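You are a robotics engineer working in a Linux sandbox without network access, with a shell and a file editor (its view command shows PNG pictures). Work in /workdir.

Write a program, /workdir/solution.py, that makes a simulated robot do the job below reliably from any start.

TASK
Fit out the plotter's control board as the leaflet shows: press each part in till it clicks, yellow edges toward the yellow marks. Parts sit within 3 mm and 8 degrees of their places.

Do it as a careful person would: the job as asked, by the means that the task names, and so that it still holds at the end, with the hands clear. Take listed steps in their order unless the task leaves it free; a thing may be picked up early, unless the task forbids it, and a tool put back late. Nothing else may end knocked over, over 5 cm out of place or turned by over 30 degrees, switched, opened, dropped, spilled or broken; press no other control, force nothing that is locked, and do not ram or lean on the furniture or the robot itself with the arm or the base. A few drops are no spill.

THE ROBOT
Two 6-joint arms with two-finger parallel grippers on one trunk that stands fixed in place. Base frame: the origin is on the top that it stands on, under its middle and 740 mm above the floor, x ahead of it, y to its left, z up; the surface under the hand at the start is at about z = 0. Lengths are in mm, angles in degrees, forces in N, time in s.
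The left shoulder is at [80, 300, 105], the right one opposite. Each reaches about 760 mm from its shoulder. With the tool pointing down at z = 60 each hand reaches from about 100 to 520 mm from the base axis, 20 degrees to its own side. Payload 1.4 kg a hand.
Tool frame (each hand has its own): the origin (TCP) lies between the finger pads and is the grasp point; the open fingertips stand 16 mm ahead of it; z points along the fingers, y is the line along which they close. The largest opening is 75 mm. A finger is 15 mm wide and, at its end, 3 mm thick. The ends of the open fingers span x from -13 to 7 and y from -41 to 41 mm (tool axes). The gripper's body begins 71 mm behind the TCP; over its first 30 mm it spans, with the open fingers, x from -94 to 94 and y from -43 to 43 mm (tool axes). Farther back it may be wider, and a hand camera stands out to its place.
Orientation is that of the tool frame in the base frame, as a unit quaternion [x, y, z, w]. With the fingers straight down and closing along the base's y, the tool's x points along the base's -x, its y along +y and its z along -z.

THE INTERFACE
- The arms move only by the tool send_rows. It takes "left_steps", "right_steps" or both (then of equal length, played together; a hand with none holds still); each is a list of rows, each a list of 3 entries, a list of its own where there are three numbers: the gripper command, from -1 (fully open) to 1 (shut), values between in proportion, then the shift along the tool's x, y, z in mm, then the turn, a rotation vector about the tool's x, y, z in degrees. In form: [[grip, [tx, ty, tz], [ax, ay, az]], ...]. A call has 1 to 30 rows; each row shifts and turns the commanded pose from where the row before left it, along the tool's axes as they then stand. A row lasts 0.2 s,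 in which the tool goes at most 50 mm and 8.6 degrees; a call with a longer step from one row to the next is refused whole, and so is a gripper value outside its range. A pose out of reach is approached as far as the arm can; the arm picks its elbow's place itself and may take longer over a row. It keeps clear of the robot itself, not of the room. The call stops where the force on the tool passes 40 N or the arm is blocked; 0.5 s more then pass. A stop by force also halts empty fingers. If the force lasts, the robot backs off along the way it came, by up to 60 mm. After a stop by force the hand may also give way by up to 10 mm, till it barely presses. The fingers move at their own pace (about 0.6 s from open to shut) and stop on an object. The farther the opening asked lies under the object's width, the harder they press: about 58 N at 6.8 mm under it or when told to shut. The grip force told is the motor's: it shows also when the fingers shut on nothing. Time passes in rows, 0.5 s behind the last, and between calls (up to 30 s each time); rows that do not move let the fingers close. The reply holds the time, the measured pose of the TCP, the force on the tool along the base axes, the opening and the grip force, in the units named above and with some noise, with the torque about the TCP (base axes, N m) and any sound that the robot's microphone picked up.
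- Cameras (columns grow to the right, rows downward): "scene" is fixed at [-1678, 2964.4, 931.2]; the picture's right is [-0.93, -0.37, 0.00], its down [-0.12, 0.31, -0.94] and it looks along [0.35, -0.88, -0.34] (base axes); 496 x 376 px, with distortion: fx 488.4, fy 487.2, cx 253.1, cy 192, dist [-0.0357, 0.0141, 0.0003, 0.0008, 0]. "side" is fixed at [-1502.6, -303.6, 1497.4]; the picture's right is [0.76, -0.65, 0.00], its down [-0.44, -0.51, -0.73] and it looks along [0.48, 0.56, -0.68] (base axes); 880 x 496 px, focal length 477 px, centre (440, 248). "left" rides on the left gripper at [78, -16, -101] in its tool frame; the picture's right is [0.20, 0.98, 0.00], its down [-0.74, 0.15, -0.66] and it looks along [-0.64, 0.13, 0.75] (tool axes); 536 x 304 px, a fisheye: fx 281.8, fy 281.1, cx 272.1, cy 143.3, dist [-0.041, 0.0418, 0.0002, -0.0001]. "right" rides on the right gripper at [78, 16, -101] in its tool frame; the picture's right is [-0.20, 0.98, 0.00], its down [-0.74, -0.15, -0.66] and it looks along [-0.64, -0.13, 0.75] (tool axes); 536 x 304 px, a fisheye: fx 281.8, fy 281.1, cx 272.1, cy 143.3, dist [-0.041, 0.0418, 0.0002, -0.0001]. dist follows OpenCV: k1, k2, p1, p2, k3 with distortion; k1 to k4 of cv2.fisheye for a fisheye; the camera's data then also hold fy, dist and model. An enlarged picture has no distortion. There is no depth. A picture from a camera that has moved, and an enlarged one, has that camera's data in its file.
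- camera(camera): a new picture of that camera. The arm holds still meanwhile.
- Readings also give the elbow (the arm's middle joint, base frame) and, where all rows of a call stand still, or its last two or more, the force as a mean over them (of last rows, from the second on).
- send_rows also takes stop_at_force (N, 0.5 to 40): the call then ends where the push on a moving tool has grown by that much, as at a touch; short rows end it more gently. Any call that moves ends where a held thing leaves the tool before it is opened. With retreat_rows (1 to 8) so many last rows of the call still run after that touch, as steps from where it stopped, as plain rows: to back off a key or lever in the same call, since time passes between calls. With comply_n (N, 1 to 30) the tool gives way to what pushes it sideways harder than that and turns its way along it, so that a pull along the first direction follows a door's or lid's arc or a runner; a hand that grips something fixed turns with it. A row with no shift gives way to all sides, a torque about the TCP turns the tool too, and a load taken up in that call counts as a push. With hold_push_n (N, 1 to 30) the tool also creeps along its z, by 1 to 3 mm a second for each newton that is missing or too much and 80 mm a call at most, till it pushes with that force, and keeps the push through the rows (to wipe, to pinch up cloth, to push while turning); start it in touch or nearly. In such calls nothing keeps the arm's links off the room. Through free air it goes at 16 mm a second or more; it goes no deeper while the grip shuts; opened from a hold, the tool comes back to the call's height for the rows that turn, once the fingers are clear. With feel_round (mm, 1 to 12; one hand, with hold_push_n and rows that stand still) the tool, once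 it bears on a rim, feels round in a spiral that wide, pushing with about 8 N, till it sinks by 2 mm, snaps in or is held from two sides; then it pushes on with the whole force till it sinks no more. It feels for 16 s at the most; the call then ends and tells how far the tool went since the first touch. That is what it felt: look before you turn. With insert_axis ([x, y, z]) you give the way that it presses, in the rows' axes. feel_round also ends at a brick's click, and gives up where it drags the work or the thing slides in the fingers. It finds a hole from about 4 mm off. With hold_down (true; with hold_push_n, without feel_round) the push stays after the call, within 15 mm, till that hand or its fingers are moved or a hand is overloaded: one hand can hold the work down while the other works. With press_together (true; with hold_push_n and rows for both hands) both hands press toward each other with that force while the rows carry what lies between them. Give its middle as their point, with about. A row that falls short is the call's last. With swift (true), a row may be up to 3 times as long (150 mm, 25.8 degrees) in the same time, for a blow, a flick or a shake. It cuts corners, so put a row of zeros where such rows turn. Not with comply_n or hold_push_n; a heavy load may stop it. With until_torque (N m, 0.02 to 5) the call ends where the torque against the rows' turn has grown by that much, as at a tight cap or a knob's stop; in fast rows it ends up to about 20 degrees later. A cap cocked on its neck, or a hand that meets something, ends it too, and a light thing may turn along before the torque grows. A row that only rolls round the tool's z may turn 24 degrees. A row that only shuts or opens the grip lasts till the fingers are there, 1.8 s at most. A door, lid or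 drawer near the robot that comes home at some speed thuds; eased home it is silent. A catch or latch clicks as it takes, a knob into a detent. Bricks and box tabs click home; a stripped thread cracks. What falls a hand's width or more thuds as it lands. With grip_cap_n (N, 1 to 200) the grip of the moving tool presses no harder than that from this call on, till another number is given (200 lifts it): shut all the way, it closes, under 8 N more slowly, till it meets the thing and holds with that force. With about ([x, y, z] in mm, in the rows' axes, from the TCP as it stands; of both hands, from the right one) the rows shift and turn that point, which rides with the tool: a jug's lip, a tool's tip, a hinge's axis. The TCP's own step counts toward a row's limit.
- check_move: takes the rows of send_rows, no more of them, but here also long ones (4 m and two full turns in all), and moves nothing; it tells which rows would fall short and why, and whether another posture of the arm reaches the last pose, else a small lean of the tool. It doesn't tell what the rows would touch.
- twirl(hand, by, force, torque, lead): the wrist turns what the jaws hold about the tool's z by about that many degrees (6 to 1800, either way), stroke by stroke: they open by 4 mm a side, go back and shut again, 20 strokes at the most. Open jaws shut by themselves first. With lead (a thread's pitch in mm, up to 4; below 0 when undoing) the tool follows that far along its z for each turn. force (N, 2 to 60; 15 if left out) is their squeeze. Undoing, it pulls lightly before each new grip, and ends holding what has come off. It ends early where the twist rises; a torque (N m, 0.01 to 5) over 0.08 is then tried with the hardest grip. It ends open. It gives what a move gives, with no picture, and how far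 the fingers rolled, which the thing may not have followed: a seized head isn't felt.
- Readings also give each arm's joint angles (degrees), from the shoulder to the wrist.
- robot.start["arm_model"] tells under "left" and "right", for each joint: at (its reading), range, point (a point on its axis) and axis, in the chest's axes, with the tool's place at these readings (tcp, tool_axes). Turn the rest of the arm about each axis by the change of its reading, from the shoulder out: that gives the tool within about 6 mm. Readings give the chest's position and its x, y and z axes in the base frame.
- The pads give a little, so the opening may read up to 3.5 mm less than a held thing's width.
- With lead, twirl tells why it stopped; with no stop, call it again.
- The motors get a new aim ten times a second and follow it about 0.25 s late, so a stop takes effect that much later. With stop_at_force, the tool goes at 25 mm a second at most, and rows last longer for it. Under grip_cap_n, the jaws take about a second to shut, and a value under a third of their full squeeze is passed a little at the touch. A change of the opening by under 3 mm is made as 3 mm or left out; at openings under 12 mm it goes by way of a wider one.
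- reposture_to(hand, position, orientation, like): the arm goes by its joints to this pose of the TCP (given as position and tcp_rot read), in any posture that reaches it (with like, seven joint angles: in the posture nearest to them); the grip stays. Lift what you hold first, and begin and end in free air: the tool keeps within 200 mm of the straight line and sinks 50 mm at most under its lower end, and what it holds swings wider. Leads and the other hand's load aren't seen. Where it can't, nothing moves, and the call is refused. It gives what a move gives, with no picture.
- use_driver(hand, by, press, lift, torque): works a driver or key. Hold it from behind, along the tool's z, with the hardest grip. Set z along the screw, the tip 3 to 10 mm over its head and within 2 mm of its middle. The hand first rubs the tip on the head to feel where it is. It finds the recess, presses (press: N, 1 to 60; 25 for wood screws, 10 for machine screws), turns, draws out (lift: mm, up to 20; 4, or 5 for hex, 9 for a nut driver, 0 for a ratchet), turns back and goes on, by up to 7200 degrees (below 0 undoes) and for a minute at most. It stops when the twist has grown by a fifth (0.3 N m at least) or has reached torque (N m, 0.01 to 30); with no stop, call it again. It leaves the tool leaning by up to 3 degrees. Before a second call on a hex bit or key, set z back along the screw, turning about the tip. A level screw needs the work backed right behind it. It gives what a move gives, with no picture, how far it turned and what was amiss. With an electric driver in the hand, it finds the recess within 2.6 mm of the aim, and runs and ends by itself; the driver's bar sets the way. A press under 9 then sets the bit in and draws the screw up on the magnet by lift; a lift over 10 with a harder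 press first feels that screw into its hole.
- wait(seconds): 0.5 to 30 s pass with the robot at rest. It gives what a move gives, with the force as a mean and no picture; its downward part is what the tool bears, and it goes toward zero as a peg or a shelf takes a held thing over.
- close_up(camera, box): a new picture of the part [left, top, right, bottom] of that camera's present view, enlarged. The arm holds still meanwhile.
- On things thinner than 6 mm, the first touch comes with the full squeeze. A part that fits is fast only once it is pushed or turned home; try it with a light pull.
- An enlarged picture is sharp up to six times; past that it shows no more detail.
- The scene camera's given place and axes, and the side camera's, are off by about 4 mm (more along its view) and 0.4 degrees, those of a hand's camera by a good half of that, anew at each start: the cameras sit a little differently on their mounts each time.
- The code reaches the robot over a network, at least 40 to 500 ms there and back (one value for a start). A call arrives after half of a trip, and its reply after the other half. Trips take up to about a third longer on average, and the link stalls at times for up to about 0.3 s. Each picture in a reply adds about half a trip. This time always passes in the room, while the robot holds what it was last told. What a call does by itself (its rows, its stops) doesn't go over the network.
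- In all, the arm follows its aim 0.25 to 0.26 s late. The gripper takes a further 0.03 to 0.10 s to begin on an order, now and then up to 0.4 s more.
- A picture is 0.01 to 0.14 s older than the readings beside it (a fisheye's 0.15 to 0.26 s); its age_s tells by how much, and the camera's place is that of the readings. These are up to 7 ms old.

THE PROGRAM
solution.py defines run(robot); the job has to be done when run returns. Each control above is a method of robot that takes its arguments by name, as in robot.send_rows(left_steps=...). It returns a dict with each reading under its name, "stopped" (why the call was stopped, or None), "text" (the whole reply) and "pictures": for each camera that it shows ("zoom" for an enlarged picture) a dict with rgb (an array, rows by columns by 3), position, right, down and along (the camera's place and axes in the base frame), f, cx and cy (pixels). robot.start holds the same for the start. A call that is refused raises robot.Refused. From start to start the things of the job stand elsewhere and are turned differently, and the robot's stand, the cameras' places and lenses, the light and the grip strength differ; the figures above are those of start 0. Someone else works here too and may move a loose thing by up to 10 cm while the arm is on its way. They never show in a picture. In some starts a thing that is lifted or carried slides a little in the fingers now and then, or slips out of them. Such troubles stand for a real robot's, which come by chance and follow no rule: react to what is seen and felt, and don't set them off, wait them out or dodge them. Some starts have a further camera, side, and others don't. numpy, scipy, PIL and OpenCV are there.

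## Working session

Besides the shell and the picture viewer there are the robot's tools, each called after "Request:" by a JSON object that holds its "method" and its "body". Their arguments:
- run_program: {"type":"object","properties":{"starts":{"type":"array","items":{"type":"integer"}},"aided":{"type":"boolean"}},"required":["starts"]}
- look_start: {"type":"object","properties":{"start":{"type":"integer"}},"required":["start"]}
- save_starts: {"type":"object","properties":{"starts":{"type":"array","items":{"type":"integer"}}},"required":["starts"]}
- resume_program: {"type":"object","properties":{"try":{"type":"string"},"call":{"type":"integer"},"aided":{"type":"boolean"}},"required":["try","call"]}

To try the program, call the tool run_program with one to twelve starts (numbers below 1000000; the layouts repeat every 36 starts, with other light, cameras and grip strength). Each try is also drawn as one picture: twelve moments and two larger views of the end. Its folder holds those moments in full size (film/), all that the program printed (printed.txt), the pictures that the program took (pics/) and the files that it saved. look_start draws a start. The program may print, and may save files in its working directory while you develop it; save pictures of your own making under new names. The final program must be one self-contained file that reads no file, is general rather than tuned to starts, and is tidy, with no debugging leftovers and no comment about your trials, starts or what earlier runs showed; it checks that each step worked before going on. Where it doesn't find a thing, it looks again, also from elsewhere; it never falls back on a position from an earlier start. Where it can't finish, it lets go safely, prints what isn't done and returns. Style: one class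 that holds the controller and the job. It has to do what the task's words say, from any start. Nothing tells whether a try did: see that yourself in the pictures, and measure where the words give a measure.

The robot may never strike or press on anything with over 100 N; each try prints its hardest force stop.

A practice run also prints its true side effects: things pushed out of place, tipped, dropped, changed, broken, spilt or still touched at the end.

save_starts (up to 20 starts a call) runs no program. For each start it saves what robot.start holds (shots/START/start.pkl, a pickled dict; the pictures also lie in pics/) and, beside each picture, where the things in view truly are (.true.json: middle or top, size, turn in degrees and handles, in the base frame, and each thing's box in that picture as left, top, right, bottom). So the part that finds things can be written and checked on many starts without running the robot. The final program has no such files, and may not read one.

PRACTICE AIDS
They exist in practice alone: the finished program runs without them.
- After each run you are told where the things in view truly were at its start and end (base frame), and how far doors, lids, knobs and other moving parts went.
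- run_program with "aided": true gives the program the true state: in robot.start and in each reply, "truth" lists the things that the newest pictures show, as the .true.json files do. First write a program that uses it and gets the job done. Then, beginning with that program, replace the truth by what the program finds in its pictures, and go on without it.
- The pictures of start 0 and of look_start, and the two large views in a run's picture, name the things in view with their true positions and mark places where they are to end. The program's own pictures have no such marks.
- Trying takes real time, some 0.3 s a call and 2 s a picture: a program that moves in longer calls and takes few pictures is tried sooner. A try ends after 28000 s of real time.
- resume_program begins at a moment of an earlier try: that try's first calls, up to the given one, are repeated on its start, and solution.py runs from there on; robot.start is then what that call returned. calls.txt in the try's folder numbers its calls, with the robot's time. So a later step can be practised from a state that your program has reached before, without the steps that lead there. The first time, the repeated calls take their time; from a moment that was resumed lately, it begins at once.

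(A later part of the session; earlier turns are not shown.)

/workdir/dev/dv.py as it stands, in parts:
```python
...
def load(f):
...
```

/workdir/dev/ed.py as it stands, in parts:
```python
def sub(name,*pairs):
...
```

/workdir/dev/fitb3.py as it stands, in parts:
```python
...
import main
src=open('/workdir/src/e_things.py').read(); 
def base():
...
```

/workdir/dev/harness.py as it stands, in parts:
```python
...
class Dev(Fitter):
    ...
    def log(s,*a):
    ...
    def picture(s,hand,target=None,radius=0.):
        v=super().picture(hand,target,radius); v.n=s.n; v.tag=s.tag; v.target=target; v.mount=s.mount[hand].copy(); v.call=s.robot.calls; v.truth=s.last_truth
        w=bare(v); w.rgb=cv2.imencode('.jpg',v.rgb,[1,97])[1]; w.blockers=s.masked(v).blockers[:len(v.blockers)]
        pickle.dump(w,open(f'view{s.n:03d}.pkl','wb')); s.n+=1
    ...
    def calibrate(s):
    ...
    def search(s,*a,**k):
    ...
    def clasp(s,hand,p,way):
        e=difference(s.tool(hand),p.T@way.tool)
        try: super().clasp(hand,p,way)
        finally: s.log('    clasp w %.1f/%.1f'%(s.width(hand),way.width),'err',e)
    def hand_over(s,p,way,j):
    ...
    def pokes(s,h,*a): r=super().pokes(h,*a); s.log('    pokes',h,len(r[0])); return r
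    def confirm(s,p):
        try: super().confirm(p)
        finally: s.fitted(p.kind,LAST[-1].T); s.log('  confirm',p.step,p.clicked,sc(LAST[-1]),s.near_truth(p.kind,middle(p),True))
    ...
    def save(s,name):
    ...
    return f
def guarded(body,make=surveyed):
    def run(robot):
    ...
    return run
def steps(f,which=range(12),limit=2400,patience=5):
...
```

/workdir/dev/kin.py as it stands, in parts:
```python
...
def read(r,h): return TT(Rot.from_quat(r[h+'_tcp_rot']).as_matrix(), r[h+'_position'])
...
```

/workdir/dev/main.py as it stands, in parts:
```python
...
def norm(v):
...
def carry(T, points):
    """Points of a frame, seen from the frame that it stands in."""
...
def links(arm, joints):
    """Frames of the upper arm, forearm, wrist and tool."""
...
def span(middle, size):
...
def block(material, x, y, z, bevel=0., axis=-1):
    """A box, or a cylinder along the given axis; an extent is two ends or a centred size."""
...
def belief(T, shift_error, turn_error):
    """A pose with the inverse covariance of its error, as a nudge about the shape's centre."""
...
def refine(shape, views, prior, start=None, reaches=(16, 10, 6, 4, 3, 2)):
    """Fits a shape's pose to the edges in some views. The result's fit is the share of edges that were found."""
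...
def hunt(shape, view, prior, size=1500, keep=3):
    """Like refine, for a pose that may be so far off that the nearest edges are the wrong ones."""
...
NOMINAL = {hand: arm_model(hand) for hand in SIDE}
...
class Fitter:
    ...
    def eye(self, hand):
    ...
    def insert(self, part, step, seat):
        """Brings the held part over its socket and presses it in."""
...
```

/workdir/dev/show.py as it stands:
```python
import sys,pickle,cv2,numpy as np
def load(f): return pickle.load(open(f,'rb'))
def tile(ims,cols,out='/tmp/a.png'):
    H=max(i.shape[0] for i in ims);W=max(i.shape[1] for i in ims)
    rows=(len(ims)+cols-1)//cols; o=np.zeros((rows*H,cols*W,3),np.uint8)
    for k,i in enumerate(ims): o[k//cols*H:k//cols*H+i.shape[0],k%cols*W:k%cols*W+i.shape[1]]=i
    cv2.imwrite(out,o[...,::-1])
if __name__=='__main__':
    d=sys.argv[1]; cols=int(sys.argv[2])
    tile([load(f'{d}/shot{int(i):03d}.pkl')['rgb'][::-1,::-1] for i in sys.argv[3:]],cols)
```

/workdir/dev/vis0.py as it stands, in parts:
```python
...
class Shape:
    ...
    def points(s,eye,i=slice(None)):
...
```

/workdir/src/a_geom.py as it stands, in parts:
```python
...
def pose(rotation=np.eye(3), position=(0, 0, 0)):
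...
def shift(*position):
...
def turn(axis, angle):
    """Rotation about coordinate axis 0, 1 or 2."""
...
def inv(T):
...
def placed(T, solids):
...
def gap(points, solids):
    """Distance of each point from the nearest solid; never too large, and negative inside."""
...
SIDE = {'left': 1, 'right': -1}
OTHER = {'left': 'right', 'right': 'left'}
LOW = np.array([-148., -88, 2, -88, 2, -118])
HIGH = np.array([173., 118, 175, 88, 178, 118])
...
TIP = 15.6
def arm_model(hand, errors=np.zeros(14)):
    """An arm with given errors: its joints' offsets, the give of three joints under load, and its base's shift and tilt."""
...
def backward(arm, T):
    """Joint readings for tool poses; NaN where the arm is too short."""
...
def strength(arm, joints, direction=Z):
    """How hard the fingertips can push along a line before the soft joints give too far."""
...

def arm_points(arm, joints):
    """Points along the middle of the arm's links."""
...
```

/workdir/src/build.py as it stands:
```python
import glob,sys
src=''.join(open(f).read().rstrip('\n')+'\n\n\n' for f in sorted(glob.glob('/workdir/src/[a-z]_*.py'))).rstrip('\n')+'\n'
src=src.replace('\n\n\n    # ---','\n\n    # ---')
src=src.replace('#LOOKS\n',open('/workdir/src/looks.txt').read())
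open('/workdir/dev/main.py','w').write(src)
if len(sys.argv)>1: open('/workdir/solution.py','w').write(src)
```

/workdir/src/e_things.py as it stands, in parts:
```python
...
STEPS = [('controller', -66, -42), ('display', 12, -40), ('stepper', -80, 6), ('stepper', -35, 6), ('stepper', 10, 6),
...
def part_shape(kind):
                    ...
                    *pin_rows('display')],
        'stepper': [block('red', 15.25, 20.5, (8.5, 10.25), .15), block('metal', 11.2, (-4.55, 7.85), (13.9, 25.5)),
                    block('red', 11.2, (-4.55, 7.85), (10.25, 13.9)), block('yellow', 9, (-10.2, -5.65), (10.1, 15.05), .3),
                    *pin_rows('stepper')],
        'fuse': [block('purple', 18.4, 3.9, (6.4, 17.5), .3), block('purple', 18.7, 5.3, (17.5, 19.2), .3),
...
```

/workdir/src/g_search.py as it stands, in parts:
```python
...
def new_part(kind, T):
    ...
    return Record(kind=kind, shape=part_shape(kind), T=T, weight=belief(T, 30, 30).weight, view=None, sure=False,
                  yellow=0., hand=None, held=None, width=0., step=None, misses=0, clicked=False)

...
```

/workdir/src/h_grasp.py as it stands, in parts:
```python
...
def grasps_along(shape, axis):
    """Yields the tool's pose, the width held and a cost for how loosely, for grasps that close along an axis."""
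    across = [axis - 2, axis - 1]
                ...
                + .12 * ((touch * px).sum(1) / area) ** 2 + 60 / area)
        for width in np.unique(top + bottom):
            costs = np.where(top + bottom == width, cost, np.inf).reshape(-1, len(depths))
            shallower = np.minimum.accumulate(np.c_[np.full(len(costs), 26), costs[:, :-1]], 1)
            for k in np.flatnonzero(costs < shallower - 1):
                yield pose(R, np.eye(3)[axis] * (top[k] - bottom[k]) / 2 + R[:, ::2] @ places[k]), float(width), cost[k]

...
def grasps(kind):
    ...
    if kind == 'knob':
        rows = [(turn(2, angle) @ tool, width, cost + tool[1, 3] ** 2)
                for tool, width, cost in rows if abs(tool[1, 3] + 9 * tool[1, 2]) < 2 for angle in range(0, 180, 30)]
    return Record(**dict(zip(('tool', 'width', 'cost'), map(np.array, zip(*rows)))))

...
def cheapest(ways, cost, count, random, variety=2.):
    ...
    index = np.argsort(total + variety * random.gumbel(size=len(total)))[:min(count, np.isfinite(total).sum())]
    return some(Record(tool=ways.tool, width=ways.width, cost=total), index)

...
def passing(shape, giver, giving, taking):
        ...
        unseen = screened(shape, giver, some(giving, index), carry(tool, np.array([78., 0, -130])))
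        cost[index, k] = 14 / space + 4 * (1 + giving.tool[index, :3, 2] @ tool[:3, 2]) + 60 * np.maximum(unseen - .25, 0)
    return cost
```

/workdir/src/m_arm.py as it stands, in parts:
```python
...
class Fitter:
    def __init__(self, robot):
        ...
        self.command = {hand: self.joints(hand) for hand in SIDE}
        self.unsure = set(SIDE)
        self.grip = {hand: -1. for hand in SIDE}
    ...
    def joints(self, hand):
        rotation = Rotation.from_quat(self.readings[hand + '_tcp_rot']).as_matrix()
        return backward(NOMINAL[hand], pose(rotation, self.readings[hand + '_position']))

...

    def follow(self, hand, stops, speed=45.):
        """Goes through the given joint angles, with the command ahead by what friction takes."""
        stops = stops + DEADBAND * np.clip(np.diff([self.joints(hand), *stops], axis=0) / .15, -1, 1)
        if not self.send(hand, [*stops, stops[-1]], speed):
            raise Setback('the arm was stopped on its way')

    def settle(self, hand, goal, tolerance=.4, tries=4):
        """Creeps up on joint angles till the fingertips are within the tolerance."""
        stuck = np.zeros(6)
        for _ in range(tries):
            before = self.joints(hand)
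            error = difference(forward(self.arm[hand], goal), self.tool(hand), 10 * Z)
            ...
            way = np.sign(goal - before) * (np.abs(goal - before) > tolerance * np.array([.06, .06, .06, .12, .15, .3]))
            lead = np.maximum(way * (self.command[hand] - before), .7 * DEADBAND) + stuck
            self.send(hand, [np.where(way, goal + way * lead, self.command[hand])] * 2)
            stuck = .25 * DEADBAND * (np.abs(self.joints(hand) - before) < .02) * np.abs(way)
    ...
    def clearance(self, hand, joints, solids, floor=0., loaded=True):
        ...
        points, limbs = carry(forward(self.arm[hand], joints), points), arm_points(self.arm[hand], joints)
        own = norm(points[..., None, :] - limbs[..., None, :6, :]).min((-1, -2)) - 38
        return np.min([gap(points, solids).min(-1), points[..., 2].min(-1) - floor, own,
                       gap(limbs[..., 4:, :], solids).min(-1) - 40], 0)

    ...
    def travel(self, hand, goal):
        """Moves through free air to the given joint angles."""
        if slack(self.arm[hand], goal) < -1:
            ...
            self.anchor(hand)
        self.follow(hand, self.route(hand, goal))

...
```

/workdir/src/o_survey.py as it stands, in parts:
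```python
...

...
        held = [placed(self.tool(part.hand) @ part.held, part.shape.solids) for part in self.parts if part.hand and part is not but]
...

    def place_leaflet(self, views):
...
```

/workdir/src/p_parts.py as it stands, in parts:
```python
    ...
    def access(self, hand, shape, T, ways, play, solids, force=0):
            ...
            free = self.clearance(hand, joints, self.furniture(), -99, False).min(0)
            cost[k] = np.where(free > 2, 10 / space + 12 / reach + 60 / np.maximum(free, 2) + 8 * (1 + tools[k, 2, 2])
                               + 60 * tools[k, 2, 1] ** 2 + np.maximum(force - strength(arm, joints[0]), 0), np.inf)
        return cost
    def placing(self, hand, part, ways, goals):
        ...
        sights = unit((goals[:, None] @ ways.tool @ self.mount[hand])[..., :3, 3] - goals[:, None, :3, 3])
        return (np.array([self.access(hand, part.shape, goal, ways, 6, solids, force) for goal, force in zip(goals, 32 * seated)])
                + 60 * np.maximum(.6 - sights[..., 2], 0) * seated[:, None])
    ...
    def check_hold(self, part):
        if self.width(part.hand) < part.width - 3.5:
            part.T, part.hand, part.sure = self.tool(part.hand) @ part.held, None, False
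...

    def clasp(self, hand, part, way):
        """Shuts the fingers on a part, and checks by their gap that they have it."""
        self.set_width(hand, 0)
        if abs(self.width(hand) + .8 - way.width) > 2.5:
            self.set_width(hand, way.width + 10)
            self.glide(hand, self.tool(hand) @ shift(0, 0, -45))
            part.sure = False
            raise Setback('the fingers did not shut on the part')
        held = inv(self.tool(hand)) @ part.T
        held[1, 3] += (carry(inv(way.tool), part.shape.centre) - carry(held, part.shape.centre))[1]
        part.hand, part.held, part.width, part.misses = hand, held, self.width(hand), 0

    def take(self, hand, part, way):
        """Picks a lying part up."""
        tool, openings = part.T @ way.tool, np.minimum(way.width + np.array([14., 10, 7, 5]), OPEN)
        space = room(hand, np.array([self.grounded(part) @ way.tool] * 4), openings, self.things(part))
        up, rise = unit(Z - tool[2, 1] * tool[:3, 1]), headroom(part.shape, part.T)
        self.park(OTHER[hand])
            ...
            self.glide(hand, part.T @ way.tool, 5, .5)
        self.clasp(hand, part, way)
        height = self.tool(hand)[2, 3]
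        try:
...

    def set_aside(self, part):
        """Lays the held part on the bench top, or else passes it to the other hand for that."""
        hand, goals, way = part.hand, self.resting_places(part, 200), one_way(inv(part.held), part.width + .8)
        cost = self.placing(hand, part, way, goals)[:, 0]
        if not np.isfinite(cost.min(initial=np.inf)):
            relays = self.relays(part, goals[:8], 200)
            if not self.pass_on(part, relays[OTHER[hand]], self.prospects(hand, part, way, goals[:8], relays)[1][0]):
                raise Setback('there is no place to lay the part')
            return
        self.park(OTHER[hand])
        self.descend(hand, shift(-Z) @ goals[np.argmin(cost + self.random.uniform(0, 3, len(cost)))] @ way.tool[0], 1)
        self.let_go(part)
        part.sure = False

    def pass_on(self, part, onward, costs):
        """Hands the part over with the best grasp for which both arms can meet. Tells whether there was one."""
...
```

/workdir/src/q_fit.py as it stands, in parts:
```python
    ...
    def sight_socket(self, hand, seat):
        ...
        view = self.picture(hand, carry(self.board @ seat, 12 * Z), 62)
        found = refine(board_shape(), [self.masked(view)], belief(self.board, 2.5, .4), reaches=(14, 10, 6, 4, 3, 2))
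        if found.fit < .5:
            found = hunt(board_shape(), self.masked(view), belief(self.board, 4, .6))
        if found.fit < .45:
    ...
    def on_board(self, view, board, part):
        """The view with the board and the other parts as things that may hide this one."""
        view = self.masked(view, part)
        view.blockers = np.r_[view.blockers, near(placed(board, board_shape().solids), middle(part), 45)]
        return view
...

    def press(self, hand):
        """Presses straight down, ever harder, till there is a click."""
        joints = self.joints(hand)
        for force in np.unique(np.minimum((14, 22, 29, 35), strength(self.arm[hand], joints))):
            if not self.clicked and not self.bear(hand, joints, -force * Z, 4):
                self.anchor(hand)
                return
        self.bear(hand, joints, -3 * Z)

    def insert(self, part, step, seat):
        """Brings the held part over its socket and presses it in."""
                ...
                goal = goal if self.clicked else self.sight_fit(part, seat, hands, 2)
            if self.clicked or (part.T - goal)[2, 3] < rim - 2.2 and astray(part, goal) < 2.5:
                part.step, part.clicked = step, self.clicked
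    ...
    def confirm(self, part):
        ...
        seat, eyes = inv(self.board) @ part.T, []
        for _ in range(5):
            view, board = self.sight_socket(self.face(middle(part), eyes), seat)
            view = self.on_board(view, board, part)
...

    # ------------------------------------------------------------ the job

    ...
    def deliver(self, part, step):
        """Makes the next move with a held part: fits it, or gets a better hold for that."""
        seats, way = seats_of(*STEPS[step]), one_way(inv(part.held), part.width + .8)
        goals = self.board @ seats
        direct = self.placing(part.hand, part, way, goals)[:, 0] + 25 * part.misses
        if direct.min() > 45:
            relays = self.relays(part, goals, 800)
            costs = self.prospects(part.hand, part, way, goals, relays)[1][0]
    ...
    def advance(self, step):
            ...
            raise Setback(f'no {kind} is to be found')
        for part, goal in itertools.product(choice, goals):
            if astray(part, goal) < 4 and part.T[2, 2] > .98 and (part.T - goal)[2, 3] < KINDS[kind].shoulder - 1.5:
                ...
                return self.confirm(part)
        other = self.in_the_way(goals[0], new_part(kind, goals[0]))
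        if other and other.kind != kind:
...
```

```bash
cd /workdir; cat > /tmp/map3.py <<'EOF'
import sys,re; sys.path.insert(0,'/workdir/dev')
from dv import *
from scipy.optimize import minimize
R,bad,ok=pickle.load(open('/tmp/map.pkl','rb'))
Ts=[];Us=[]
for h,j,way,c,t in R:
    u,f,w,T=links(NOMINAL['left'],j); Ts.append(T); Us.append(u)   # mirrored to the left arm
Ts=np.array(Ts);Us=np.array(Us); y=np.where(bad,1,-1)
tool0=np.array([[0,25,0,20],[0,-25,0,20],[-20,0,-50,40],[-60,0,-80,45],[-44,0,-130,35],[90,-18,-115,25],[-10,0,-100,30.]])
fix0=np.array([[60,300,30,65],[60,300,110,55],[60,380,10,40],[60,220,10,40],[0,0,20,45],[0,0,100,45],[0,0,180,45.]])
up0=np.array([[0,0,0,45],[0,0,70,38],[0,0,140,38],[0,0,210,38.]])
x0=np.r_[tool0,fix0,up0]; a,b=len(tool0),len(tool0)+len(fix0)
def model(x,beta):
    x=x.reshape(-1,4); P=carry(Ts,x[:a,:3]); Q=np.concatenate([np.broadcast_to(x[a:b,:3],(len(Ts),b-a,3)),carry(Us,x[b:,:3])],1)
    D=P[:,:,None]-Q[:,None]; n=norm(D); d=n-x[:a,3,None]-x[a:,3]
    m=d.min((1,2),keepdims=True); w=np.exp(-(d-m)/beta); s=w.sum((1,2),keepdims=True); return (m-beta*np.log(s))[:,0,0],w/s,D/n[...,None],m[:,0,0]
def f(x,beta,tau):
    g,w,U,_=model(x,beta); z=y*g/tau; L=np.logaddexp(0,z).sum(); dz=y/tau/(1+np.exp(-z)); W=w*dz[:,None,None]
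    G=np.zeros_like(x0); gp=(W[...,None]*U).sum(2); gq=-(W[...,None]*U).sum(1)
    G[:a,:3]=np.einsum('nij,nki->kj',Ts[:,:3,:3],gp); G[a:b,:3]=gq[:,:b-a].sum(0); G[b:,:3]=np.einsum('nij,nki->kj',Us[:,:3,:3],gq[:,b-a:])
    G[:a,3]=-W.sum((0,2)); G[a:,3]=-W.sum((0,1)); r=x-x0.ravel()
    return L+.002*r@r,G.ravel()+.004*r
x=x0.ravel()
for beta,tau in ((6,6),(3,3),(1,1.5)):
    x=minimize(f,x,args=(beta,tau),jac=True,method='L-BFGS-B',options=dict(maxiter=300)).x
    m=model(x,beta)[3]; print(beta,[(t,((m>t)&bad).sum(),((m<t)&~bad).sum()) for t in (0,3,6,10)])
print(x.reshape(-1,4).round())
EOF
python3 /tmp/map3.py
```

```text
6 [(0, np.int64(80), np.int64(18)), (3, np.int64(43), np.int64(37)), (6, np.int64(20), np.int64(67)), (10, np.int64(6), np.int64(136))]
3 [(0, np.int64(44), np.int64(27)), (3, np.int64(16), np.int64(64)), (6, np.int64(8), np.int64(112)), (10, np.int64(2), np.int64(200))]
1 [(0, np.int64(34), np.int64(34)), (3, np.int64(11), np.int64(77)), (6, np.int64(7), np.int64(135)), (10, np.int64(1), np.int64(217))]
[[  -5.   38.   -0.   14.]
 [  -0.  -45.    8.    2.]
 [ -10.  -40.  -54.   25.]
 [ -43.    2.  -72.   65.]
 [ -82.    3. -147.   38.]
 [  82.  -22. -109.   17.]
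 [  -6.    1.  -98.   33.]
 [  51.  295.   48.   50.]
 [  72.  300.  140.   39.]
 [  63.  373.   32.   41.]
 [  57.  234.   34.   49.]
 [ -16.    1.   15.   67.]
 [ -25.   13.  100.   35.]
 [ -38.   20.  188.   28.]
 [   0.   -3.    5.   49.]
 [   1.   -4.   76.   38.]
 [   1.    3.  138.   40.]
 [  -0.    0.  210.   38.]]
```

```bash
cd /workdir; cat src/o_survey.py dev/run_survey.py dev/adopt.py dev/run_full.py
```

```text
    # ------------------------------------------------------------ finding things

    def loose(self):
        return [part for part in self.parts if not part.hand and part.step is None]

    def forget(self, part):
        self.parts = [other for other in self.parts if other is not part]

    def lying(self, but=None):
        """The solids of the parts that no hand holds."""
        return np.concatenate([np.zeros((0, FACES, 4)), *(placed(part.T, part.shape.solids) for part in self.parts
                                                          if part is not but and not part.hand)])

    def things(self, but=None):
        """The solids of all that lies on the bench."""
        return np.concatenate([placed(self.board, board_shape().solids), self.lying(but),
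                               *(placed(T, holder_shape(number).solids) for number, T in self.holders.items())])

    def masked(self, view, but=None):
        """The view with all parts but one as things that may hide others."""
        held = [placed(self.tool(part.hand) @ part.held, part.shape.solids) for part in self.parts if part.hand and part is not but]
        return Record(**{**vars(view), 'blockers': np.concatenate([view.blockers, self.lying(but), *held])})

    def place_leaflet(self, views):
        guess = shift(530, self.board[1, 3], 0) @ turn(2, -90) @ turn(0, 64)
        start = swarm(*leaflet_tints(), views, guess, (35, 100, 1, .3, .3, 6), self.random, size=1200, rounds=8)[0]
        found = refine(leaflet_shape(), views, belief(start, (15, 15, 1), (.3, .3, 4)), reaches=(8, 6, 4, 3, 2))
        if found.fit > .35 and found.count > 150:
            self.leaflet = placed(found.T, cuboid((-215, -5, -130), (215, 302, 4)))
        return found.fit > .5 and found.count > 150

    def place_holder(self, number, views):
        shape = holder_shape(number)
        guess = self.holders.get(number, self.board @ shift(540 * number - 270, 0, -BOARD_TOP))
        views = [view for view in views if shows(view, guess[None, :3, 3] + grid((-40, 40), (-60, 60), (5,))).sum() > 1][-4:]
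        if not views:
            return False
        start = swarm(*top_tints(shape, M.pink), views, guess, (40, 40, 1, .2, .2, 14), self.random, size=1000)[0]
        found = refine(shape, views, belief(start, (10, 10, 1), (.3, .3, 5)), reaches=(6, 4, 3, 2))
        if found.fit > .4 and found.count > 300:
            self.holders[number] = found.T
        return found.fit > .5 and found.count > 300

    def spots(self):
        """Where the middle of a part may be, and how likely that is."""
        spots = SPOTS.copy()
        x, y, _ = np.abs(carry(inv(self.board), spots)).T
        spots[(x < 112) & (y < 75), 2] += BOARD_TOP
        reach = np.hypot(spots[:, 0] - 60, np.abs(spots[:, 1]) - 300)
        chance = (x < 625) * (reach < 700) * (spots[:, 0] > 0) * np.exp(-.5 * (x / 420) ** 2 - .5 * (y / 260) ** 2)
        return spots, chance

    def overlook(self, wanted):
        """Takes a wide picture of the spots that are wanted most."""
        spots, best = self.spots()[0], (0, None, None)
        points = spots[self.random.choice(len(spots), 250, p=wanted / wanted.sum())]
        for hand in SIDE:
            targets = points[self.random.integers(len(points), size=1500)]
            bearing, roll, height, distance = self.random.uniform((0, 0, 50, 280), (360, 360, 90, 420), (1500, 4)).T
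            eyes = shift(targets) @ turn(2, bearing) @ turn(1, 90 + height) @ shift(-distance[:, None] * Z) @ turn(2, roll) @ turn(0, -10)
            for joints in self.postures(hand, eyes)[:40]:
                eye = (forward(self.arm[hand], joints) @ self.mount[hand])[:3, 3]
                gain = self.sees(hand, joints, points[norm(points - eye) < 1.8 * eye[2]]).sum() / (12 + self.effort(hand, joints))
                best = max(best, (gain, hand, joints), key=lambda option: option[0])
        _, hand, joints = best
        if hand is None:
            raise Setback('there is no place to look from')
        self.park(OTHER[hand])
        self.travel(hand, joints)
        return self.picture(hand)

    def view_cost(self, hand, joints, point, earlier):
        """How badly a point shows from a posture; also when that is too much like earlier lines of sight."""
        sight = point - (forward(self.arm[hand], joints) @ self.mount[hand])[:3, 3]
        alike = max((unit(sight) @ unit(point - eye) for eye in earlier), default=0)
        hidden_share = 1 - self.sees(hand, joints, point + grid((-22, 22), (-22, 22), (8,))).mean()
        return 40 * hidden_share + max(norm(sight) - 240, 0) / 15 + 40 * max(unit(sight)[2] + .62, 0) + 60 * max(alike - .75, 0)

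    def face(self, point, earlier=()):
        """Brings a camera to where it sees a point well, unless one is there. Returns its hand."""
        options = [(self.view_cost(hand, self.joints(hand), point, earlier), hand, None) for hand in SIDE]
        if min(options)[0] < 4:
            return min(options)[1]
        for hand, distance in itertools.product(SIDE, (205, 270, 340)):
            postures = self.vantages(hand, point, distance, (42, 75), 500)
            for joints in postures[np.argsort(self.effort(hand, postures) + self.random.uniform(0, 2, len(postures)))[:14]]:
                options.append((self.view_cost(hand, joints, point, earlier) + self.effort(hand, joints) + 1, hand, joints))
        _, hand, joints = min(options, key=lambda option: option[0])
        if joints is not None:
            self.park(OTHER[hand])
            self.travel(hand, joints)
        return hand

    def examine(self, point, kinds, earlier):
        """Takes a close look at a clue. Returns the part that is there, if any, and where the camera was."""
        view = self.masked(self.picture(self.face(point, earlier), point, 42))
        kind, found = max(((kind, hypotheses(kind, view, point)[0]) for kind in kinds), key=lambda entry: entry[1].score)
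        part = new_part(kind, found.T)
        if not (found.good and -8 < lowest(part.shape, part.T) < 36 and gap(middle(part), self.lying()) > 2):
            return None, view.eye[:3, 3]
        note(part, found, view, part)
        self.parts.append(part)
        return part, view.eye[:3, 3]

    def study(self, part):
        """Looks at a part from other sides, till two views agree on its pose. Forgets it if it isn't there."""
        eyes = [part.view.eye[:3, 3]]
        for _ in range(3):
            view = self.masked(self.picture(self.face(middle(part), eyes), middle(part), part.shape.radius + 16), part)
            eyes.append(view.eye[:3, 3])
            fresh = hypotheses(part.kind, view, middle(part))[:3] + [rated(part.shape, view, part.T, 3, 4)]
            new, old = max(((new, rated(part.shape, part.view, new.T, 3, 3)) for new in fresh),
                           key=lambda pair: pair[0].score + pair[1].score)
            if new.good:
                first, part.yellow = (old, part.view) if old.good else (new, view), 1.
                note(part, *first, belief(new.T, 30, 30))
                if old.good:
                    note(part, new, view, loosened(part, 1.5, .5))
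                    part.sure = True
                    return
        self.forget(part)

    def missing(self):
        return Counter(kind for kind, _, _ in STEPS) - Counter(part.kind for part in self.parts)

    def leads(self, sheets, misses, least):
        """The spots where missing parts seem to be, each with the kinds that it may be."""
        spots, chance = self.spots()
        maps = {kind: clue_map(sheets, kind) * (chance > 0) for kind in self.missing()}
        for part in self.parts:
            for values in maps.values():
                values[norm(spots[:, :2] - middle(part)[:2]) < part.shape.radius * (.6 if part.sure else 1.2)] = 0
        for point, kinds, _ in misses:
            for kind in maps.keys() & kinds:
                maps[kind][norm(spots - point) < 20] *= .55
        leads = []
        for kind, values in maps.items():
            k = values.argmax()
            if values[k] > least:
                leads.append((spots[k].astype(float), [other for other in maps if maps[other][k] >= .6 * values[k]], values[k]))
        return leads

    def nearness(self, point, earlier=()):
        return min(self.view_cost(hand, self.joints(hand), point, earlier) for hand in SIDE)

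    def search(self, around=None, rounds=16):
        """Looks over the bench till all parts are found, first of all round a given point."""
        spots, chance = self.spots()
        if around is not None:
            chance = chance * (.02 + np.exp(-.5 * (norm(spots - around) / 70) ** 2))
        views, self.overviews = [self.update(view) for view in self.overviews], []
        furniture = [partial(self.place_holder, number) for number in (0, 1)] + [self.place_leaflet] * bool(views)
        sheets, misses, seen = [], [], np.zeros(len(spots))
        for count in range(rounds):
            if count or not views:
                with suppress(Setback):
                    views.append(self.overlook(chance * .15 ** seen))
            furniture = [place for place in furniture if not (views and place(views))]
            for view in views[len(sheets):]:
                sheets.append(chart(view, spots, self.board, np.r_[FIXED[3:], [self.leaflet - (0, 0, 0, 6)]]))
                strike(sheets[-1], self.lying())
                seen[sheets[-1].index] += 1
            while sheets and self.follow_lead(sheets, misses, max(.4 - .035 * count, .1)):
                pass
            if not self.missing():
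                return

    def follow_lead(self, sheets, misses, least):
        """Takes the handiest close look that is due. Tells whether there was one."""
        looks = [(self.nearness(point) - 10 * strength, point, kinds, None) for point, kinds, strength in self.leads(sheets, misses, least)]
        looks += [(self.nearness(middle(part), [part.view.eye[:3, 3]]), middle(part), None, part) for part in self.loose() if not part.sure]
        if not looks:
            return False
        _, point, kinds, part = min(looks, key=lambda look: look[0])
        try:
            if part:
                self.study(part)
                if part.sure:
                    for sheet in sheets:
                        strike(sheet, placed(part.T, part.shape.solids))
                else:
                    misses.append((point, [part.kind], part.view.eye[:3, 3]))
            else:
                found, eye = self.examine(point, kinds, [eye for other, _, eye in misses if norm(other - point) < 25])
                misses.append((point, [] if found else kinds, eye))
        except Setback:
            self.forget(part)
            misses.append((point, list(KINDS), point + Z))
        return True
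import sys; sys.path.insert(0,'/workdir/dev')
from harness import *
def body(f):
    f.calibrate(); f.search(); f.save('survey.pkl')
    f.overviews=[]
run=guarded(body,Dev)
from dv import *
import shutil
ix=json.load(open('/workdir/dev/states/index.json'))
for pat in sys.argv[1:]:
  for d in sorted(glob.glob(f'/workdir/runs/{pat}_*'),key=lambda d:int(d.split('start')[1])):
    n=d.split('start')[1]
    if not os.path.exists(d+'/survey.pkl'): print(n,'NO SURVEY',open(d+'/log.txt').read()[-300:]); continue
    shutil.copy(d+'/survey.pkl',f'/workdir/dev/states/{n}.pkl'); shutil.copy(d+'/start.pkl',f'/workdir/dev/states/{n}_start.pkl')
    ix[n]=float(load_(d+'/start.pkl')['pictures']['scene']['position'][0])
    f=restore(os.path.basename(d),'survey.pkl')
    st=[(p.kind,carry(inv(f.board),middle(p)).round().astype(int).tolist(),int(np.degrees(np.arctan2(*(inv(f.board)@p.T)[[1,0],0])))) for p in f.parts if (np.abs(carry(inv(f.board),middle(p)))<(135,100,99)).all() and p.T[2,2]>.9 and lowest(p.shape,p.T)>3]
    print(n,'t%.0f'%f.readings['time'],open(d+'/log.txt').read().split()[-1],dict(f.missing()),list(f.holders),st)
json.dump(ix,open('/workdir/dev/states/index.json','w'))
import sys; sys.path.insert(0,'/workdir/dev')
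from harness import *
def run(robot):
    f=Dev(robot)
    try: f.work()
    finally:
        f.log('END cpu %.0f real %.0f'%(time.process_time(),time.time()-f.t0))
        print('fitted',sorted(p.step for p in f.parts if p.step is not None))
```

```bash
cd /workdir; cat > /tmp/map4.py <<'EOF'
import sys,re; sys.path.insert(0,'/workdir/dev')
from dv import *
R,bad,ok=pickle.load(open('/tmp/map.pkl','rb'))
J=np.array([r[1] for r in R]); u,f,w,T=links(NOMINAL['left'],J)
def ev(HB,BB,UB):
    P=carry(T,HB[:,:3]); Q=np.concatenate([np.broadcast_to(BB[:,:3],(len(J),len(BB),3)),carry(u,UB[:,:3])],1)
    m=(norm(P[:,:,None]-Q[:,None])-HB[:,3,None]-np.r_[BB,UB][:,3]).min((1,2)); return m
HB=np.array([(-5,38,0,14),(-5,-38,0,14),(-10,38,-54,25),(-10,-38,-54,25),(-43,0,-72,65),(-82,0,-147,38),(85,-20,-112,20.)])
BB=np.array([(52,300,48,50),(70,300,140,40),(60,372,32,43),(60,230,32,46),(-16,0,15,67),(-20,0,100,40.)])
UB=np.array([(0,0,5,49),(0,0,75,39),(0,0,140,39),(0,0,210,39.)])
m=ev(HB,BB,UB); print([(t,((m>t)&bad).sum(),((m<t)&~bad).sum()) for t in (-3,0,3,6,10)])
EOF
python3 /tmp/map4.py; cat src/b_shape.py | head -60
```

```text
[(-3, np.int64(62), np.int64(27)), (0, np.int64(34), np.int64(56)), (3, np.int64(15), np.int64(106)), (6, np.int64(5), np.int64(163)), (10, np.int64(2), np.int64(257))]
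# ---------------------------------------------------------------- shapes made of blocks

# Looks of each material after white balance on the bench top: how common it is, the mean of
# (log brightness, red minus blue, green excess) and the six entries of the spread's Cholesky factor.
LOOKS = {
#LOOKS
}
MATERIALS = [*LOOKS, 'metal', 'pins', 'none']
M = Record(**{name: index for index, name in enumerate(MATERIALS)})


def span(middle, size):
    return middle - size / 2, middle + size / 2


def block(material, x, y, z, bevel=0., axis=-1):
    """A box, or a cylinder along the given axis; an extent is two ends or a centred size."""
    return MATERIALS.index(material), [span(0, e) if np.isscalar(e) else e for e in (x, y, z)], bevel, axis


CREASE, FLAT, CURVED = range(3)


def block_edges(low, high, bevel, axis, step):
    """Samples of a block's edges: point, tangent, the two faces' normals, rounding and sort."""
    middle, half, axes = (low + high) / 2, (high - low) / 2 - bevel, np.eye(3)
    flat = half.min() + bevel < .03

    def spaced(length):
        count = int(max(length, 0) / step + .5)
        return (np.arange(count) + .5) / max(count, 1) * 2 - 1

    if axis >= 0:
        along, u, v, radius = axes[axis], axes[axis - 1], axes[axis - 2], half[axis - 1]
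        for a in np.pi * spaced(2 * np.pi * radius):
            out = np.cos(a) * u + np.sin(a) * v
            for s in (1,) if flat else (1, -1):
                yield middle + radius * out + s * half * along, np.cross(along, out), s * along, out, bevel, int(flat)
        for a, s in itertools.product(spaced(2 * half[axis]), (1, -1)):
            yield middle + a * half * along, s * along, u, v, radius + bevel, CURVED
        return
    for k, s, t in itertools.product(range(3), (1, -1), (1, -1)):
        if not (flat and (s if half[k - 1] < half[k - 2] else t) < 0):
            u, v = s * axes[k - 1], t * axes[k - 2]
            for a in spaced(2 * half[k] - .6):
                yield middle + half * (u + v) + a * (half[k] - .3) * axes[k], axes[k], u, v, bevel, int(flat)


def make_shape(blocks, step):
    material, extent, bevel, axis = map(np.array, zip(*blocks))
    low, high = extent[..., 0].astype(float), extent[..., 1].astype(float)
    samples = [(*edge, k) for k in range(len(blocks)) if material[k] != M.pins
               for edge in block_edges(low[k], high[k], bevel[k], axis[k], step)]
    edges = Record(**dict(zip(('point', 'tangent', 'u', 'v', 'rounding', 'sort', 'block'), map(np.array, zip(*samples)))))
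    bulky = (high - low).min(1) > .5
    centre = (low.min(0) + high.max(0)) / 2
    return Record(material=np.append(material, M.none), low=low, high=high, axis=axis, edges=edges, centre=centre,
                  radius=norm(high.max(0) - centre), solids=np.array([*map(cuboid, low[bulky], high[bulky])]),
                  corners=np.concatenate([grid(*e) for e in extent[bulky]]))
```

```bash
cd /workdir/dev; python3 - <<'EOF'
from ed import sub
sub('a_geom.py',"LOW = np.array([-148., -88, 2, -88, 2, -118])","LOW = np.array([-148., -88, 26, -88, 2, -118])",
"def arm_points(arm, joints):",'''# The balls (middle and radius) that the robot keeps apart, for its left side: in the hand, and in the body and upper arm.
HAND_BALLS = np.array([(-5, 38, 0, 14), (-5, -38, 0, 14), (-10, 38, -54, 25), (-10, -38, -54, 25), (-43, 0, -72, 65),
                       (-82, 0, -147, 38), (85, -20, -112, 20)])
BODY_BALLS = np.array([(52, 300, 48, 53), (70, 300, 140, 43), (60, 372, 32, 46), (60, 230, 32, 49), (-16, 0, 15, 70), (-20, 0, 100, 43)])
ARM_BALLS = np.array([(0, 0, 5, 52), (0, 0, 75, 42), (0, 0, 140, 42), (0, 0, 210, 42)])


def own_room(joints):
    """How far a hand is from the robot's own body, and its wrist from the shoulder's axis."""
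    arm = arm_model('left')
    upper, _, wrist, tool = links(arm, joints)
    middles = carry(tool, HAND_BALLS[:, :3])[..., None, :]
    gaps = [(norm(middles - carry(T, balls[:, :3])[..., None, :, :]) - balls[:, 3] - HAND_BALLS[:, 3:]).min((-1, -2))
            for T, balls in ((np.eye(4), BODY_BALLS), (upper, ARM_BALLS))]
    return np.min([*gaps, norm(carry(inv(arm.base) @ wrist, 74 * X)[..., :2]) - 50], 0)


def arm_points(arm, joints):''')
sub('e_things.py',"""        'stepper': [block('red', 15.25, 20.5, (8.5, 10.25), .15), block('metal', 11.2, (-4.55, 7.85), (13.9, 25.5)),
                    block('red', 11.2, (-4.55, 7.85), (10.25, 13.9)), block('yellow', 9, (-10.2, -5.65), (10.1, 15.05), .3),
                    *pin_rows('stepper')],""","""        'stepper': [block('red', 15.25, 20.5, (8.5, 10.25), .15), block('yellow', 9, (-10.2, -5.65), (10.1, 15.05), .3),
                    *(block('metal', span(2.5 * k, 1.2), (-4.55, 7.85), (13.9, 25.5)) for k in range(-2, 3)), *pin_rows('stepper')],""")
sub('h_grasp.py','''"""Yields the tool's pose, the width held and a cost for how loosely, for grasps that close along an axis."""''',
'''"""For grasps that close along an axis, yields the tool's pose, the width held, a cost for how loosely it is held,
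    and how far the fingertips reach over what they touch."""''',
"        for width in np.unique(top + bottom):","        overlap = np.where(touch, TIP + .5 - pz, 0).max(1)\n        for width in np.unique(top + bottom):",
"            for k in np.flatnonzero(costs < shallower - 1):\n                yield pose(R, np.eye(3)[axis] * (top[k] - bottom[k]) / 2 + R[:, ::2] @ places[k]), float(width), cost[k]",
"            for k in np.flatnonzero(costs < shallower - 1):\n                yield pose(R, np.eye(3)[axis] * (top[k] - bottom[k]) / 2 + R[:, ::2] @ places[k]), float(width), cost[k], overlap[k]",
"""        rows = [(turn(2, angle) @ tool, width, cost + tool[1, 3] ** 2)
                for tool, width, cost in rows if""","""        rows = [(turn(2, angle) @ tool, width, cost + tool[1, 3] ** 2, overlap)
                for tool, width, cost, overlap in rows if""",
"zip(('tool', 'width', 'cost'), map","zip(('tool', 'width', 'cost', 'overlap'), map",
"return some(Record(tool=ways.tool, width=ways.width, cost=total), index)","return some(Record(**{**vars(ways), 'cost': total}), index)",
"        cost[index, k] = 14 / space + 4 * (1 + giving.tool[index, :3, 2] @ tool[:3, 2]) + 60 * np.maximum(unseen - .25, 0)",
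"        cost[index, k] = (14 / space + 4 * (1 + giving.tool[index, :3, 2] @ tool[:3, 2]) + 60 * np.maximum(unseen - .25, 0)\n                          + 2 * max(7.5 - taking.overlap[k], 0) ** 2)")
sub('m_arm.py',
"        return backward(NOMINAL[hand], pose(rotation, self.readings[hand + '_position']))",
"        joints = backward(NOMINAL[hand], pose(rotation, self.readings[hand + '_position']))\n        coarse = np.delete(self.readings[hand + '_joint angles'], 2)\n        return joints if np.abs(joints - coarse).max() < 1 else coarse",
"        self.unsure = set(SIDE)","        self.sag = {hand: np.zeros(6) for hand in SIDE}\n        self.unsure = set(SIDE)",
'''        """Goes through the given joint angles, with the command ahead by what friction takes."""
        stops = stops + DEADBAND * np.clip(np.diff([self.joints(hand), *stops], axis=0) / .15, -1, 1)
        if not self.send(hand, [*stops, stops[-1]], speed):
            raise Setback('the arm was stopped on its way')
''','''        """Goes through the given joint angles, with the command ahead by what friction and weight take."""
        stops = stops + self.sag[hand] + DEADBAND * np.clip(np.diff([self.joints(hand), *stops], axis=0) / .15, -1, 1)
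        if not self.send(hand, [*stops, stops[-1]]):
            raise Setback('the arm was stopped on its way')
''',"def follow(self, hand, stops, speed=45.):","def follow(self, hand, stops):",
"""            lead = np.maximum(way * (self.command[hand] - before), .7 * DEADBAND) + stuck
            self.send(hand, [np.where(way, goal + way * lead, self.command[hand])] * 2)""",
"""            lead = np.maximum(way * (self.command[hand] - self.sag[hand] - before), .7 * DEADBAND) + stuck
            self.send(hand, [np.where(way, goal + self.sag[hand] + way * lead, self.command[hand])] * 2)""",
"tolerance=.4, tries=4):","tolerance):","        for _ in range(tries):\n            before","        for _ in range(5):\n            before",
"""        own = norm(points[..., None, :] - limbs[..., None, :6, :]).min((-1, -2)) - 38
        return np.min([gap(points, solids).min(-1), points[..., 2].min(-1) - floor, own,
""","""        return np.min([gap(points, solids).min(-1), points[..., 2].min(-1) - floor, own_room(joints),
""",
'''        """Moves through free air to the given joint angles."""''','''        """Moves through free air to the given joint angles, and notes how far the joints sag there."""''',
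"        self.follow(hand, self.route(hand, goal))","""        stops = [self.joints(hand), *self.route(hand, goal)]
        far = np.abs(goal - stops[0]).max() > 12
        if far:
            self.sag[hand] = np.zeros(6)
        self.follow(hand, stops[1:])
        if far:
            sag = self.command[hand] - self.joints(hand) - DEADBAND * np.clip(goal - stops[-2], -1, 1)
            self.sag[hand] = np.clip(sag - np.clip(sag, -.25, .25), -2, 2)""")
sub('o_survey.py','''    def masked(self, view, but=None):
        """The view with all parts but one as things that may hide others."""
        held = [placed(self.tool(part.hand) @ part.held, part.shape.solids) for part in self.parts if part.hand and part is not but]
        return Record(**{**vars(view), 'blockers': np.concatenate([view.blockers, self.lying(but), *held])})
''','''    def masked(self, view, but=None, with_board=True):
        """The view with the board and all parts but one as things that may hide others."""
        held = [placed(self.tool(part.hand) @ part.held, part.shape.solids) for part in self.parts if part.hand and part is not but]
        board = placed(self.board @ shift(-3 * Z), board_shape().solids[:int(with_board)])
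        return Record(**{**vars(view), 'blockers': np.concatenate([view.blockers, self.lying(but), board, *held])})
''')
sub('p_parts.py',"10 / space + 12 / reach + 60 / np.maximum(free, 2)","10 / space + 60 / reach + 60 / np.maximum(free, 2)",
"+ np.maximum(force - strength(arm, joints[0]), 0), np.inf)","+ 4 * np.maximum(force - strength(arm, joints[0]), 0), np.inf)",
"zip(goals, 32 * seated)","zip(goals, 27 * seated)",
"        if self.width(part.hand) < part.width - 3.5:","        if self.width(part.hand) < part.width - min(3.5, part.width / 2):",
('    def clasp(self','    def take(self'),'''    def clasp(self, hand, part, way):
        """Shuts the fingers on a part, and checks by their gap that they have it. One in the other hand is tugged at first."""
        self.set_width(hand, 0)
        if part.hand:
            joints = self.joints(hand)
            for force in (5, 0):
                self.bear(hand, joints, -force * self.tool(hand)[:3, 2], 2)
        if not -2.2 < self.width(hand) - way.width < 1.2:
            self.set_width(hand, way.width + 10)
            self.glide(hand, self.tool(hand) @ shift(0, 0, -45))
            part.sure = False
            raise Setback('the fingers did not shut on the part')
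        held = inv(self.tool(hand)) @ part.T
        held[1, 3] += (carry(inv(way.tool), part.shape.centre) - carry(held, part.shape.centre))[1]
        part.hand, part.held, part.width, part.misses = hand, held, self.width(hand), 0

''',
"        self.clasp(hand, part, way)\n        height = self.tool(hand)[2, 3]","        self.clasp(hand, part, way)\n        height, part.moves = self.tool(hand)[2, 3], 0",
('    def set_aside(self','    def pass_on(self'),'''    def set_aside(self, part):
        """Lays the held part on the bench top: so that it lies steadily, or else as it hangs from the fingers."""
        hand, goals, way = part.hand, self.resting_places(part, 200), one_way(inv(part.held), part.width + .8)
        hanging = shift(goals[:, :3, 3]) @ turn(2, self.random.uniform(0, 360, len(goals))) @ turn(0, 180) @ part.held
        hanging[:, 2, 3] += 2 - np.minimum(lowest(part.shape, hanging), (hanging @ way.tool[0])[:, 2, 3] - TIP)
        cost = self.placing(hand, part, way, np.r_[goals, hanging])[:, 0] + np.repeat([0, 60], len(goals))
        if not np.isfinite(cost.min(initial=np.inf)):
            raise Setback('there is no place to lay the part')
        self.park(OTHER[hand])
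        self.descend(hand, shift(-Z) @ np.r_[goals, hanging][np.argmin(cost + self.random.uniform(0, 3, len(cost)))] @ way.tool[0], 1)
        self.let_go(part)
        part.sure = False

''')
sub('g_search.py',"misses=0, clicked=False)","moves=0, misses=0)")
sub('q_fit.py',"[self.masked(view)], belief(self.board, 2.5, .4)","[masked], belief(self.board, 2.5, .4)",
"        found = refine(board_shape(), [masked]","        masked = self.masked(view, with_board=False)\n        found = refine(board_shape(), [masked]",
"hunt(board_shape(), self.masked(view), belief","hunt(board_shape(), masked, belief",
"        view = self.masked(view, part)\n        view.blockers = np.r_","        view = self.masked(view, part, False)\n        view.blockers = np.r_",
('    def press(self','    def insert(self'),'''    def press(self, hand):
        """Presses straight down, ever harder, till there is a click."""
        start = self.tool(hand)
        for force in np.unique(np.minimum((14, 22, 28, 34), strength(self.arm[hand], self.joints(hand)))):
            joints = backward(self.arm[hand], shift((self.tool(hand) - start)[2, 3] * Z) @ start)
            if not self.bear(hand, joints, -force * Z, 4) or self.clicked:
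                break
        self.anchor(hand)

''',
("            if self.clicked or (part.T - goal)","    # ------------------------------------------------------------ the job"),'''            if self.clicked or (part.T - goal)[2, 3] < rim - 2.2 and astray(part, goal) < 2.5 and count:
                self.let_go(part)
                return self.confirm(part, step, seat)
            self.bear(hand, self.joints(hand), np.zeros(3))
            self.lift(hand, rim + 2.5 - (part.T - goal)[2, 3])
        raise Setback(f'the {part.kind} does not go in')

    def confirm(self, part, step, seat):
        """Looks whether a part that has clicked sits home in its socket. Otherwise it counts as loose, to be taken anew."""
        part.T, part.sure, eyes = self.board @ seat, False, []
        for _ in range(4 * self.clicked):
            view, board = self.sight_socket(self.face(middle(part), eyes), seat)
            found = rated(part.shape, self.on_board(view, board, part), board @ seat @ shift(Z), (.5, .5, 2), 3)
            error = inv(board @ seat) @ found.T
            if found.good and norm(error[:3, 3]) < 2.5 and error[2, 2] > np.cos(np.radians(6)):
                part.step, part.sure = step, True
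                return
            eyes.append(view.eye[:3, 3])
        raise Setback(f'the {part.kind} does not sit in its socket')

''',
'''        seats, way = seats_of(*STEPS[step]), one_way(inv(part.held), part.width + .8)
''','''        seats, way = seats_of(*STEPS[step]), one_way(inv(part.held), part.width + .8)
        part.moves += 1
        if part.moves > 6:
            return self.set_aside(part)
''',
("        for part, goal in itertools.product(choice, goals):","        other = self.in_the_way(goals[0], new_part"),"")
EOF
cat ed.py; cd ..; python3 src/build.py; grep -n "push_home\|clicked" src/*.py dev/harness.py dev/dry.py | cut -c1-150
```

```text
def sub(name,*pairs):
    s=open('/workdir/src/'+name).read()
    for a,b in zip(pairs[::2],pairs[1::2]):
        if isinstance(a,tuple):
            i=s.index(a[0]); j=s.index(a[1],i) if a[1] else len(s); s=s[:i]+b+s[j:]
        else:
            assert a in s,(name,a); s=s.replace(a,b)
    open('/workdir/src/'+name,'w').write(s)
src/m_arm.py:35:        self.clicked, self.setbacks = False, 0
src/m_arm.py:53:        self.clicked |= any(sound in self.readings.get('heard', '') for sound in ('snap', 'click'))
src/q_fit.py:80:            if not self.bear(hand, joints, -force * Z, 4) or self.clicked:
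src/q_fit.py:94:        goal, self.clicked = self.sight_fit(part, seat, hands, 2), False
src/q_fit.py:99:                goal = goal if self.clicked else self.sight_fit(part, seat, hands, 2)
src/q_fit.py:100:            if self.clicked or (part.T - goal)[2, 3] < rim - 2.2 and astray(part, goal) < 2.5 and count:
src/q_fit.py:108:        """Looks whether a part that has clicked sits home in its socket. Otherwise it counts as loose, to be taken anew."""
src/q_fit.py:110:        for _ in range(4 * self.clicked):
dev/harness.py:120:    def push_home(s,p,h): s.log('  push_home %.1f'%h); super().push_home(p,h)
dev/harness.py:124:        finally: s.fitted(p.kind,LAST[-1].T); s.log('  confirm',p.step,p.clicked,sc(LAST[-1]),s.near_truth(p.kind,middle(p),True))
dev/dry.py:14:        if F[2]<-10: s.clicked=True
dev/dry.py:29:        if p.step in (2,11): s.push_home(p,1)
```

```bash
cd /workdir/dev; python3 - <<'EOF'
from ed import sub
sub('q_fit.py',"        part.T, part.sure, eyes = self.board @ seat, False, []\n","        eyes = []\n",
"                part.step, part.sure = step, True\n","                part.T, part.step = self.board @ seat, step\n")
sub('m_arm.py',"        self.clicked |= any(sound in self.readings.get('heard', '') for sound in ('snap', 'click'))",
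"        heard = self.readings.get('heard', '')\n        self.clicked = (self.clicked or 'snap' in heard or 'click' in heard) and 'pop' not in heard")
s=open('harness.py').read()
s=s.replace("    def push_home(s,p,h): s.log('  push_home %.1f'%h); super().push_home(p,h)\n","")
s=s.replace("def confirm(s,p):\n        try: super().confirm(p)","def confirm(s,p,*a):\n        try: super().confirm(p,*a)").replace("p.step,p.clicked,","p.step,s.clicked,")
s=s.replace("""        try: super().clasp(hand,p,way)
        finally: s.log('    clasp w %.1f/%.1f'%(s.width(hand),way.width),'err',e)""","""        s.shut=[]
        try: super().clasp(hand,p,way)
        finally: s.log('    clasp w %.1f/%.1f'%(s.shut[0] if s.shut else -1,way.width),'now %.1f'%s.width(hand),'ov %.1f'%way.overlap,'err',(p.T@way.tool)[:3,:3].T@e[:3],'sag',s.sag[hand])
    shut=[]
    def set_width(s,hand,w,**k):
        super().set_width(hand,w,**k); s.shut=s.shut+[s.width(hand)]""")
s=s.replace("w.blockers=s.masked(v).blockers[:len(v.blockers)]","w.blockers=v.blockers")
s=s.replace("def guarded(","""def fresh(limit=2000,patience=5):
    def body(f):
        f.calibrate(); f.search(); f.save('survey.pkl'); steps(f,limit=limit,patience=patience)
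    return guarded(body,Dev)
def guarded(""")
open('harness.py','w').write(s)
EOF
cat dry.py; cd ..; python3 src/build.py
```

```text
# dry run of the job logic on a fake robot: perfect motion, no pictures
from tp import *
import traceback
class Dry(Fitter):
    def log(s,*a): s.out.append(' '.join(map(str,a)))
    def joints(s,h): return s.q[h] if hasattr(s,'q') else super().joints(h)
    def width(s,h): return s.w[h] if hasattr(s,'w') else super().width(h)
    def anchor(s,h): s.unsure.discard(h)
    def send(s,h,stops,*a,**k): return True
    def follow(s,h,stops,speed=0): s.q[h]=np.array(stops[-1])
    def settle(s,*a): pass
    def bear(s,h,j,F,*a):
        jacobian(s.arm[h],j)@F
        if F[2]<-10: s.clicked=True
        if F[2]>7: s.q[h]=backward(s.arm[h],shift(0,0,12)@s.tool(h))
        return True
    def set_width(s,h,w): s.w[h]=w if not hasattr(s,'hold') else s.w[h]
    def wait(s,t): pass
    def track(s,*a): pass
    def inspect(s,h,p,*a): p.T=s.tool(h)@p.held; return True
    def clasp(s,h,p,way): s.w[h]=way.width-.8; super_=Fitter.clasp; s.hold=1; super_(s,h,p,way); del s.hold; s.log('clasp',h[0])
    def sight_socket(s,h,seat): return None,s.board
    def sight_fit(s,p,seat,hands,d=1): p.T=s.tool(p.hand)@p.held; return s.board@seat
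    def watch(s,*a):
        r=super().watch(*a)
        if len(r)<2: s.log('SOLO')
        return r
    def confirm(s,p):
        if p.step in (2,11): s.push_home(p,1)
    def ease(s,p):
        T=inv(s.board)@p.T; T=shift(*T[:2,3],0)@turn(2,twist(T)[2]); k=next(first_strokes(p.kind,T,board_shape().solids)); s.log('ease',s.stroke_grip(k) is not None); p.T=s.resting_places(p,1)[0]
    def shove(s,p): s.log('SHOVE',middle(p).round()); super().shove(p); s.log(middle(p).round())
    def set_aside(s,p): s.log('ASIDE'); super().set_aside(p)
    def pokes(s,*a): r=super().pokes(*a); s.log('pk',len(r[0])); return r
    def recover(s): pass
    def search(s,*a): pass
    def advance(s,step):
        try: super().advance(step)
        except (Setback,ValueError) as e: s.log('SETBACK',repr(e),[f.name for f in traceback.extract_tb(e.__traceback__) if 'main' in f.filename][1:]); s.setbacks+=5; raise
for n in map(int,sys.argv[1:]):
    f=state(n); q={h:f.joints(h) for h in SIDE}; f.__class__=Dry; f.q=q; f.w={h:75. for h in SIDE}; f.robot=Record(Refused=KeyError); t=time.time(); L=[]
    for step in range(12):
        f.out=[]
        try: f.accomplish(step)
        except Setback: f.out.append('FAILED'); f.finish()
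        o=' '.join(f.out).replace('clasp ','')
        L.append(f'{step}:{o[:330]}')
    print(n,' | '.join(L),'%.0fs'%(time.time()-t),flush=True)
```

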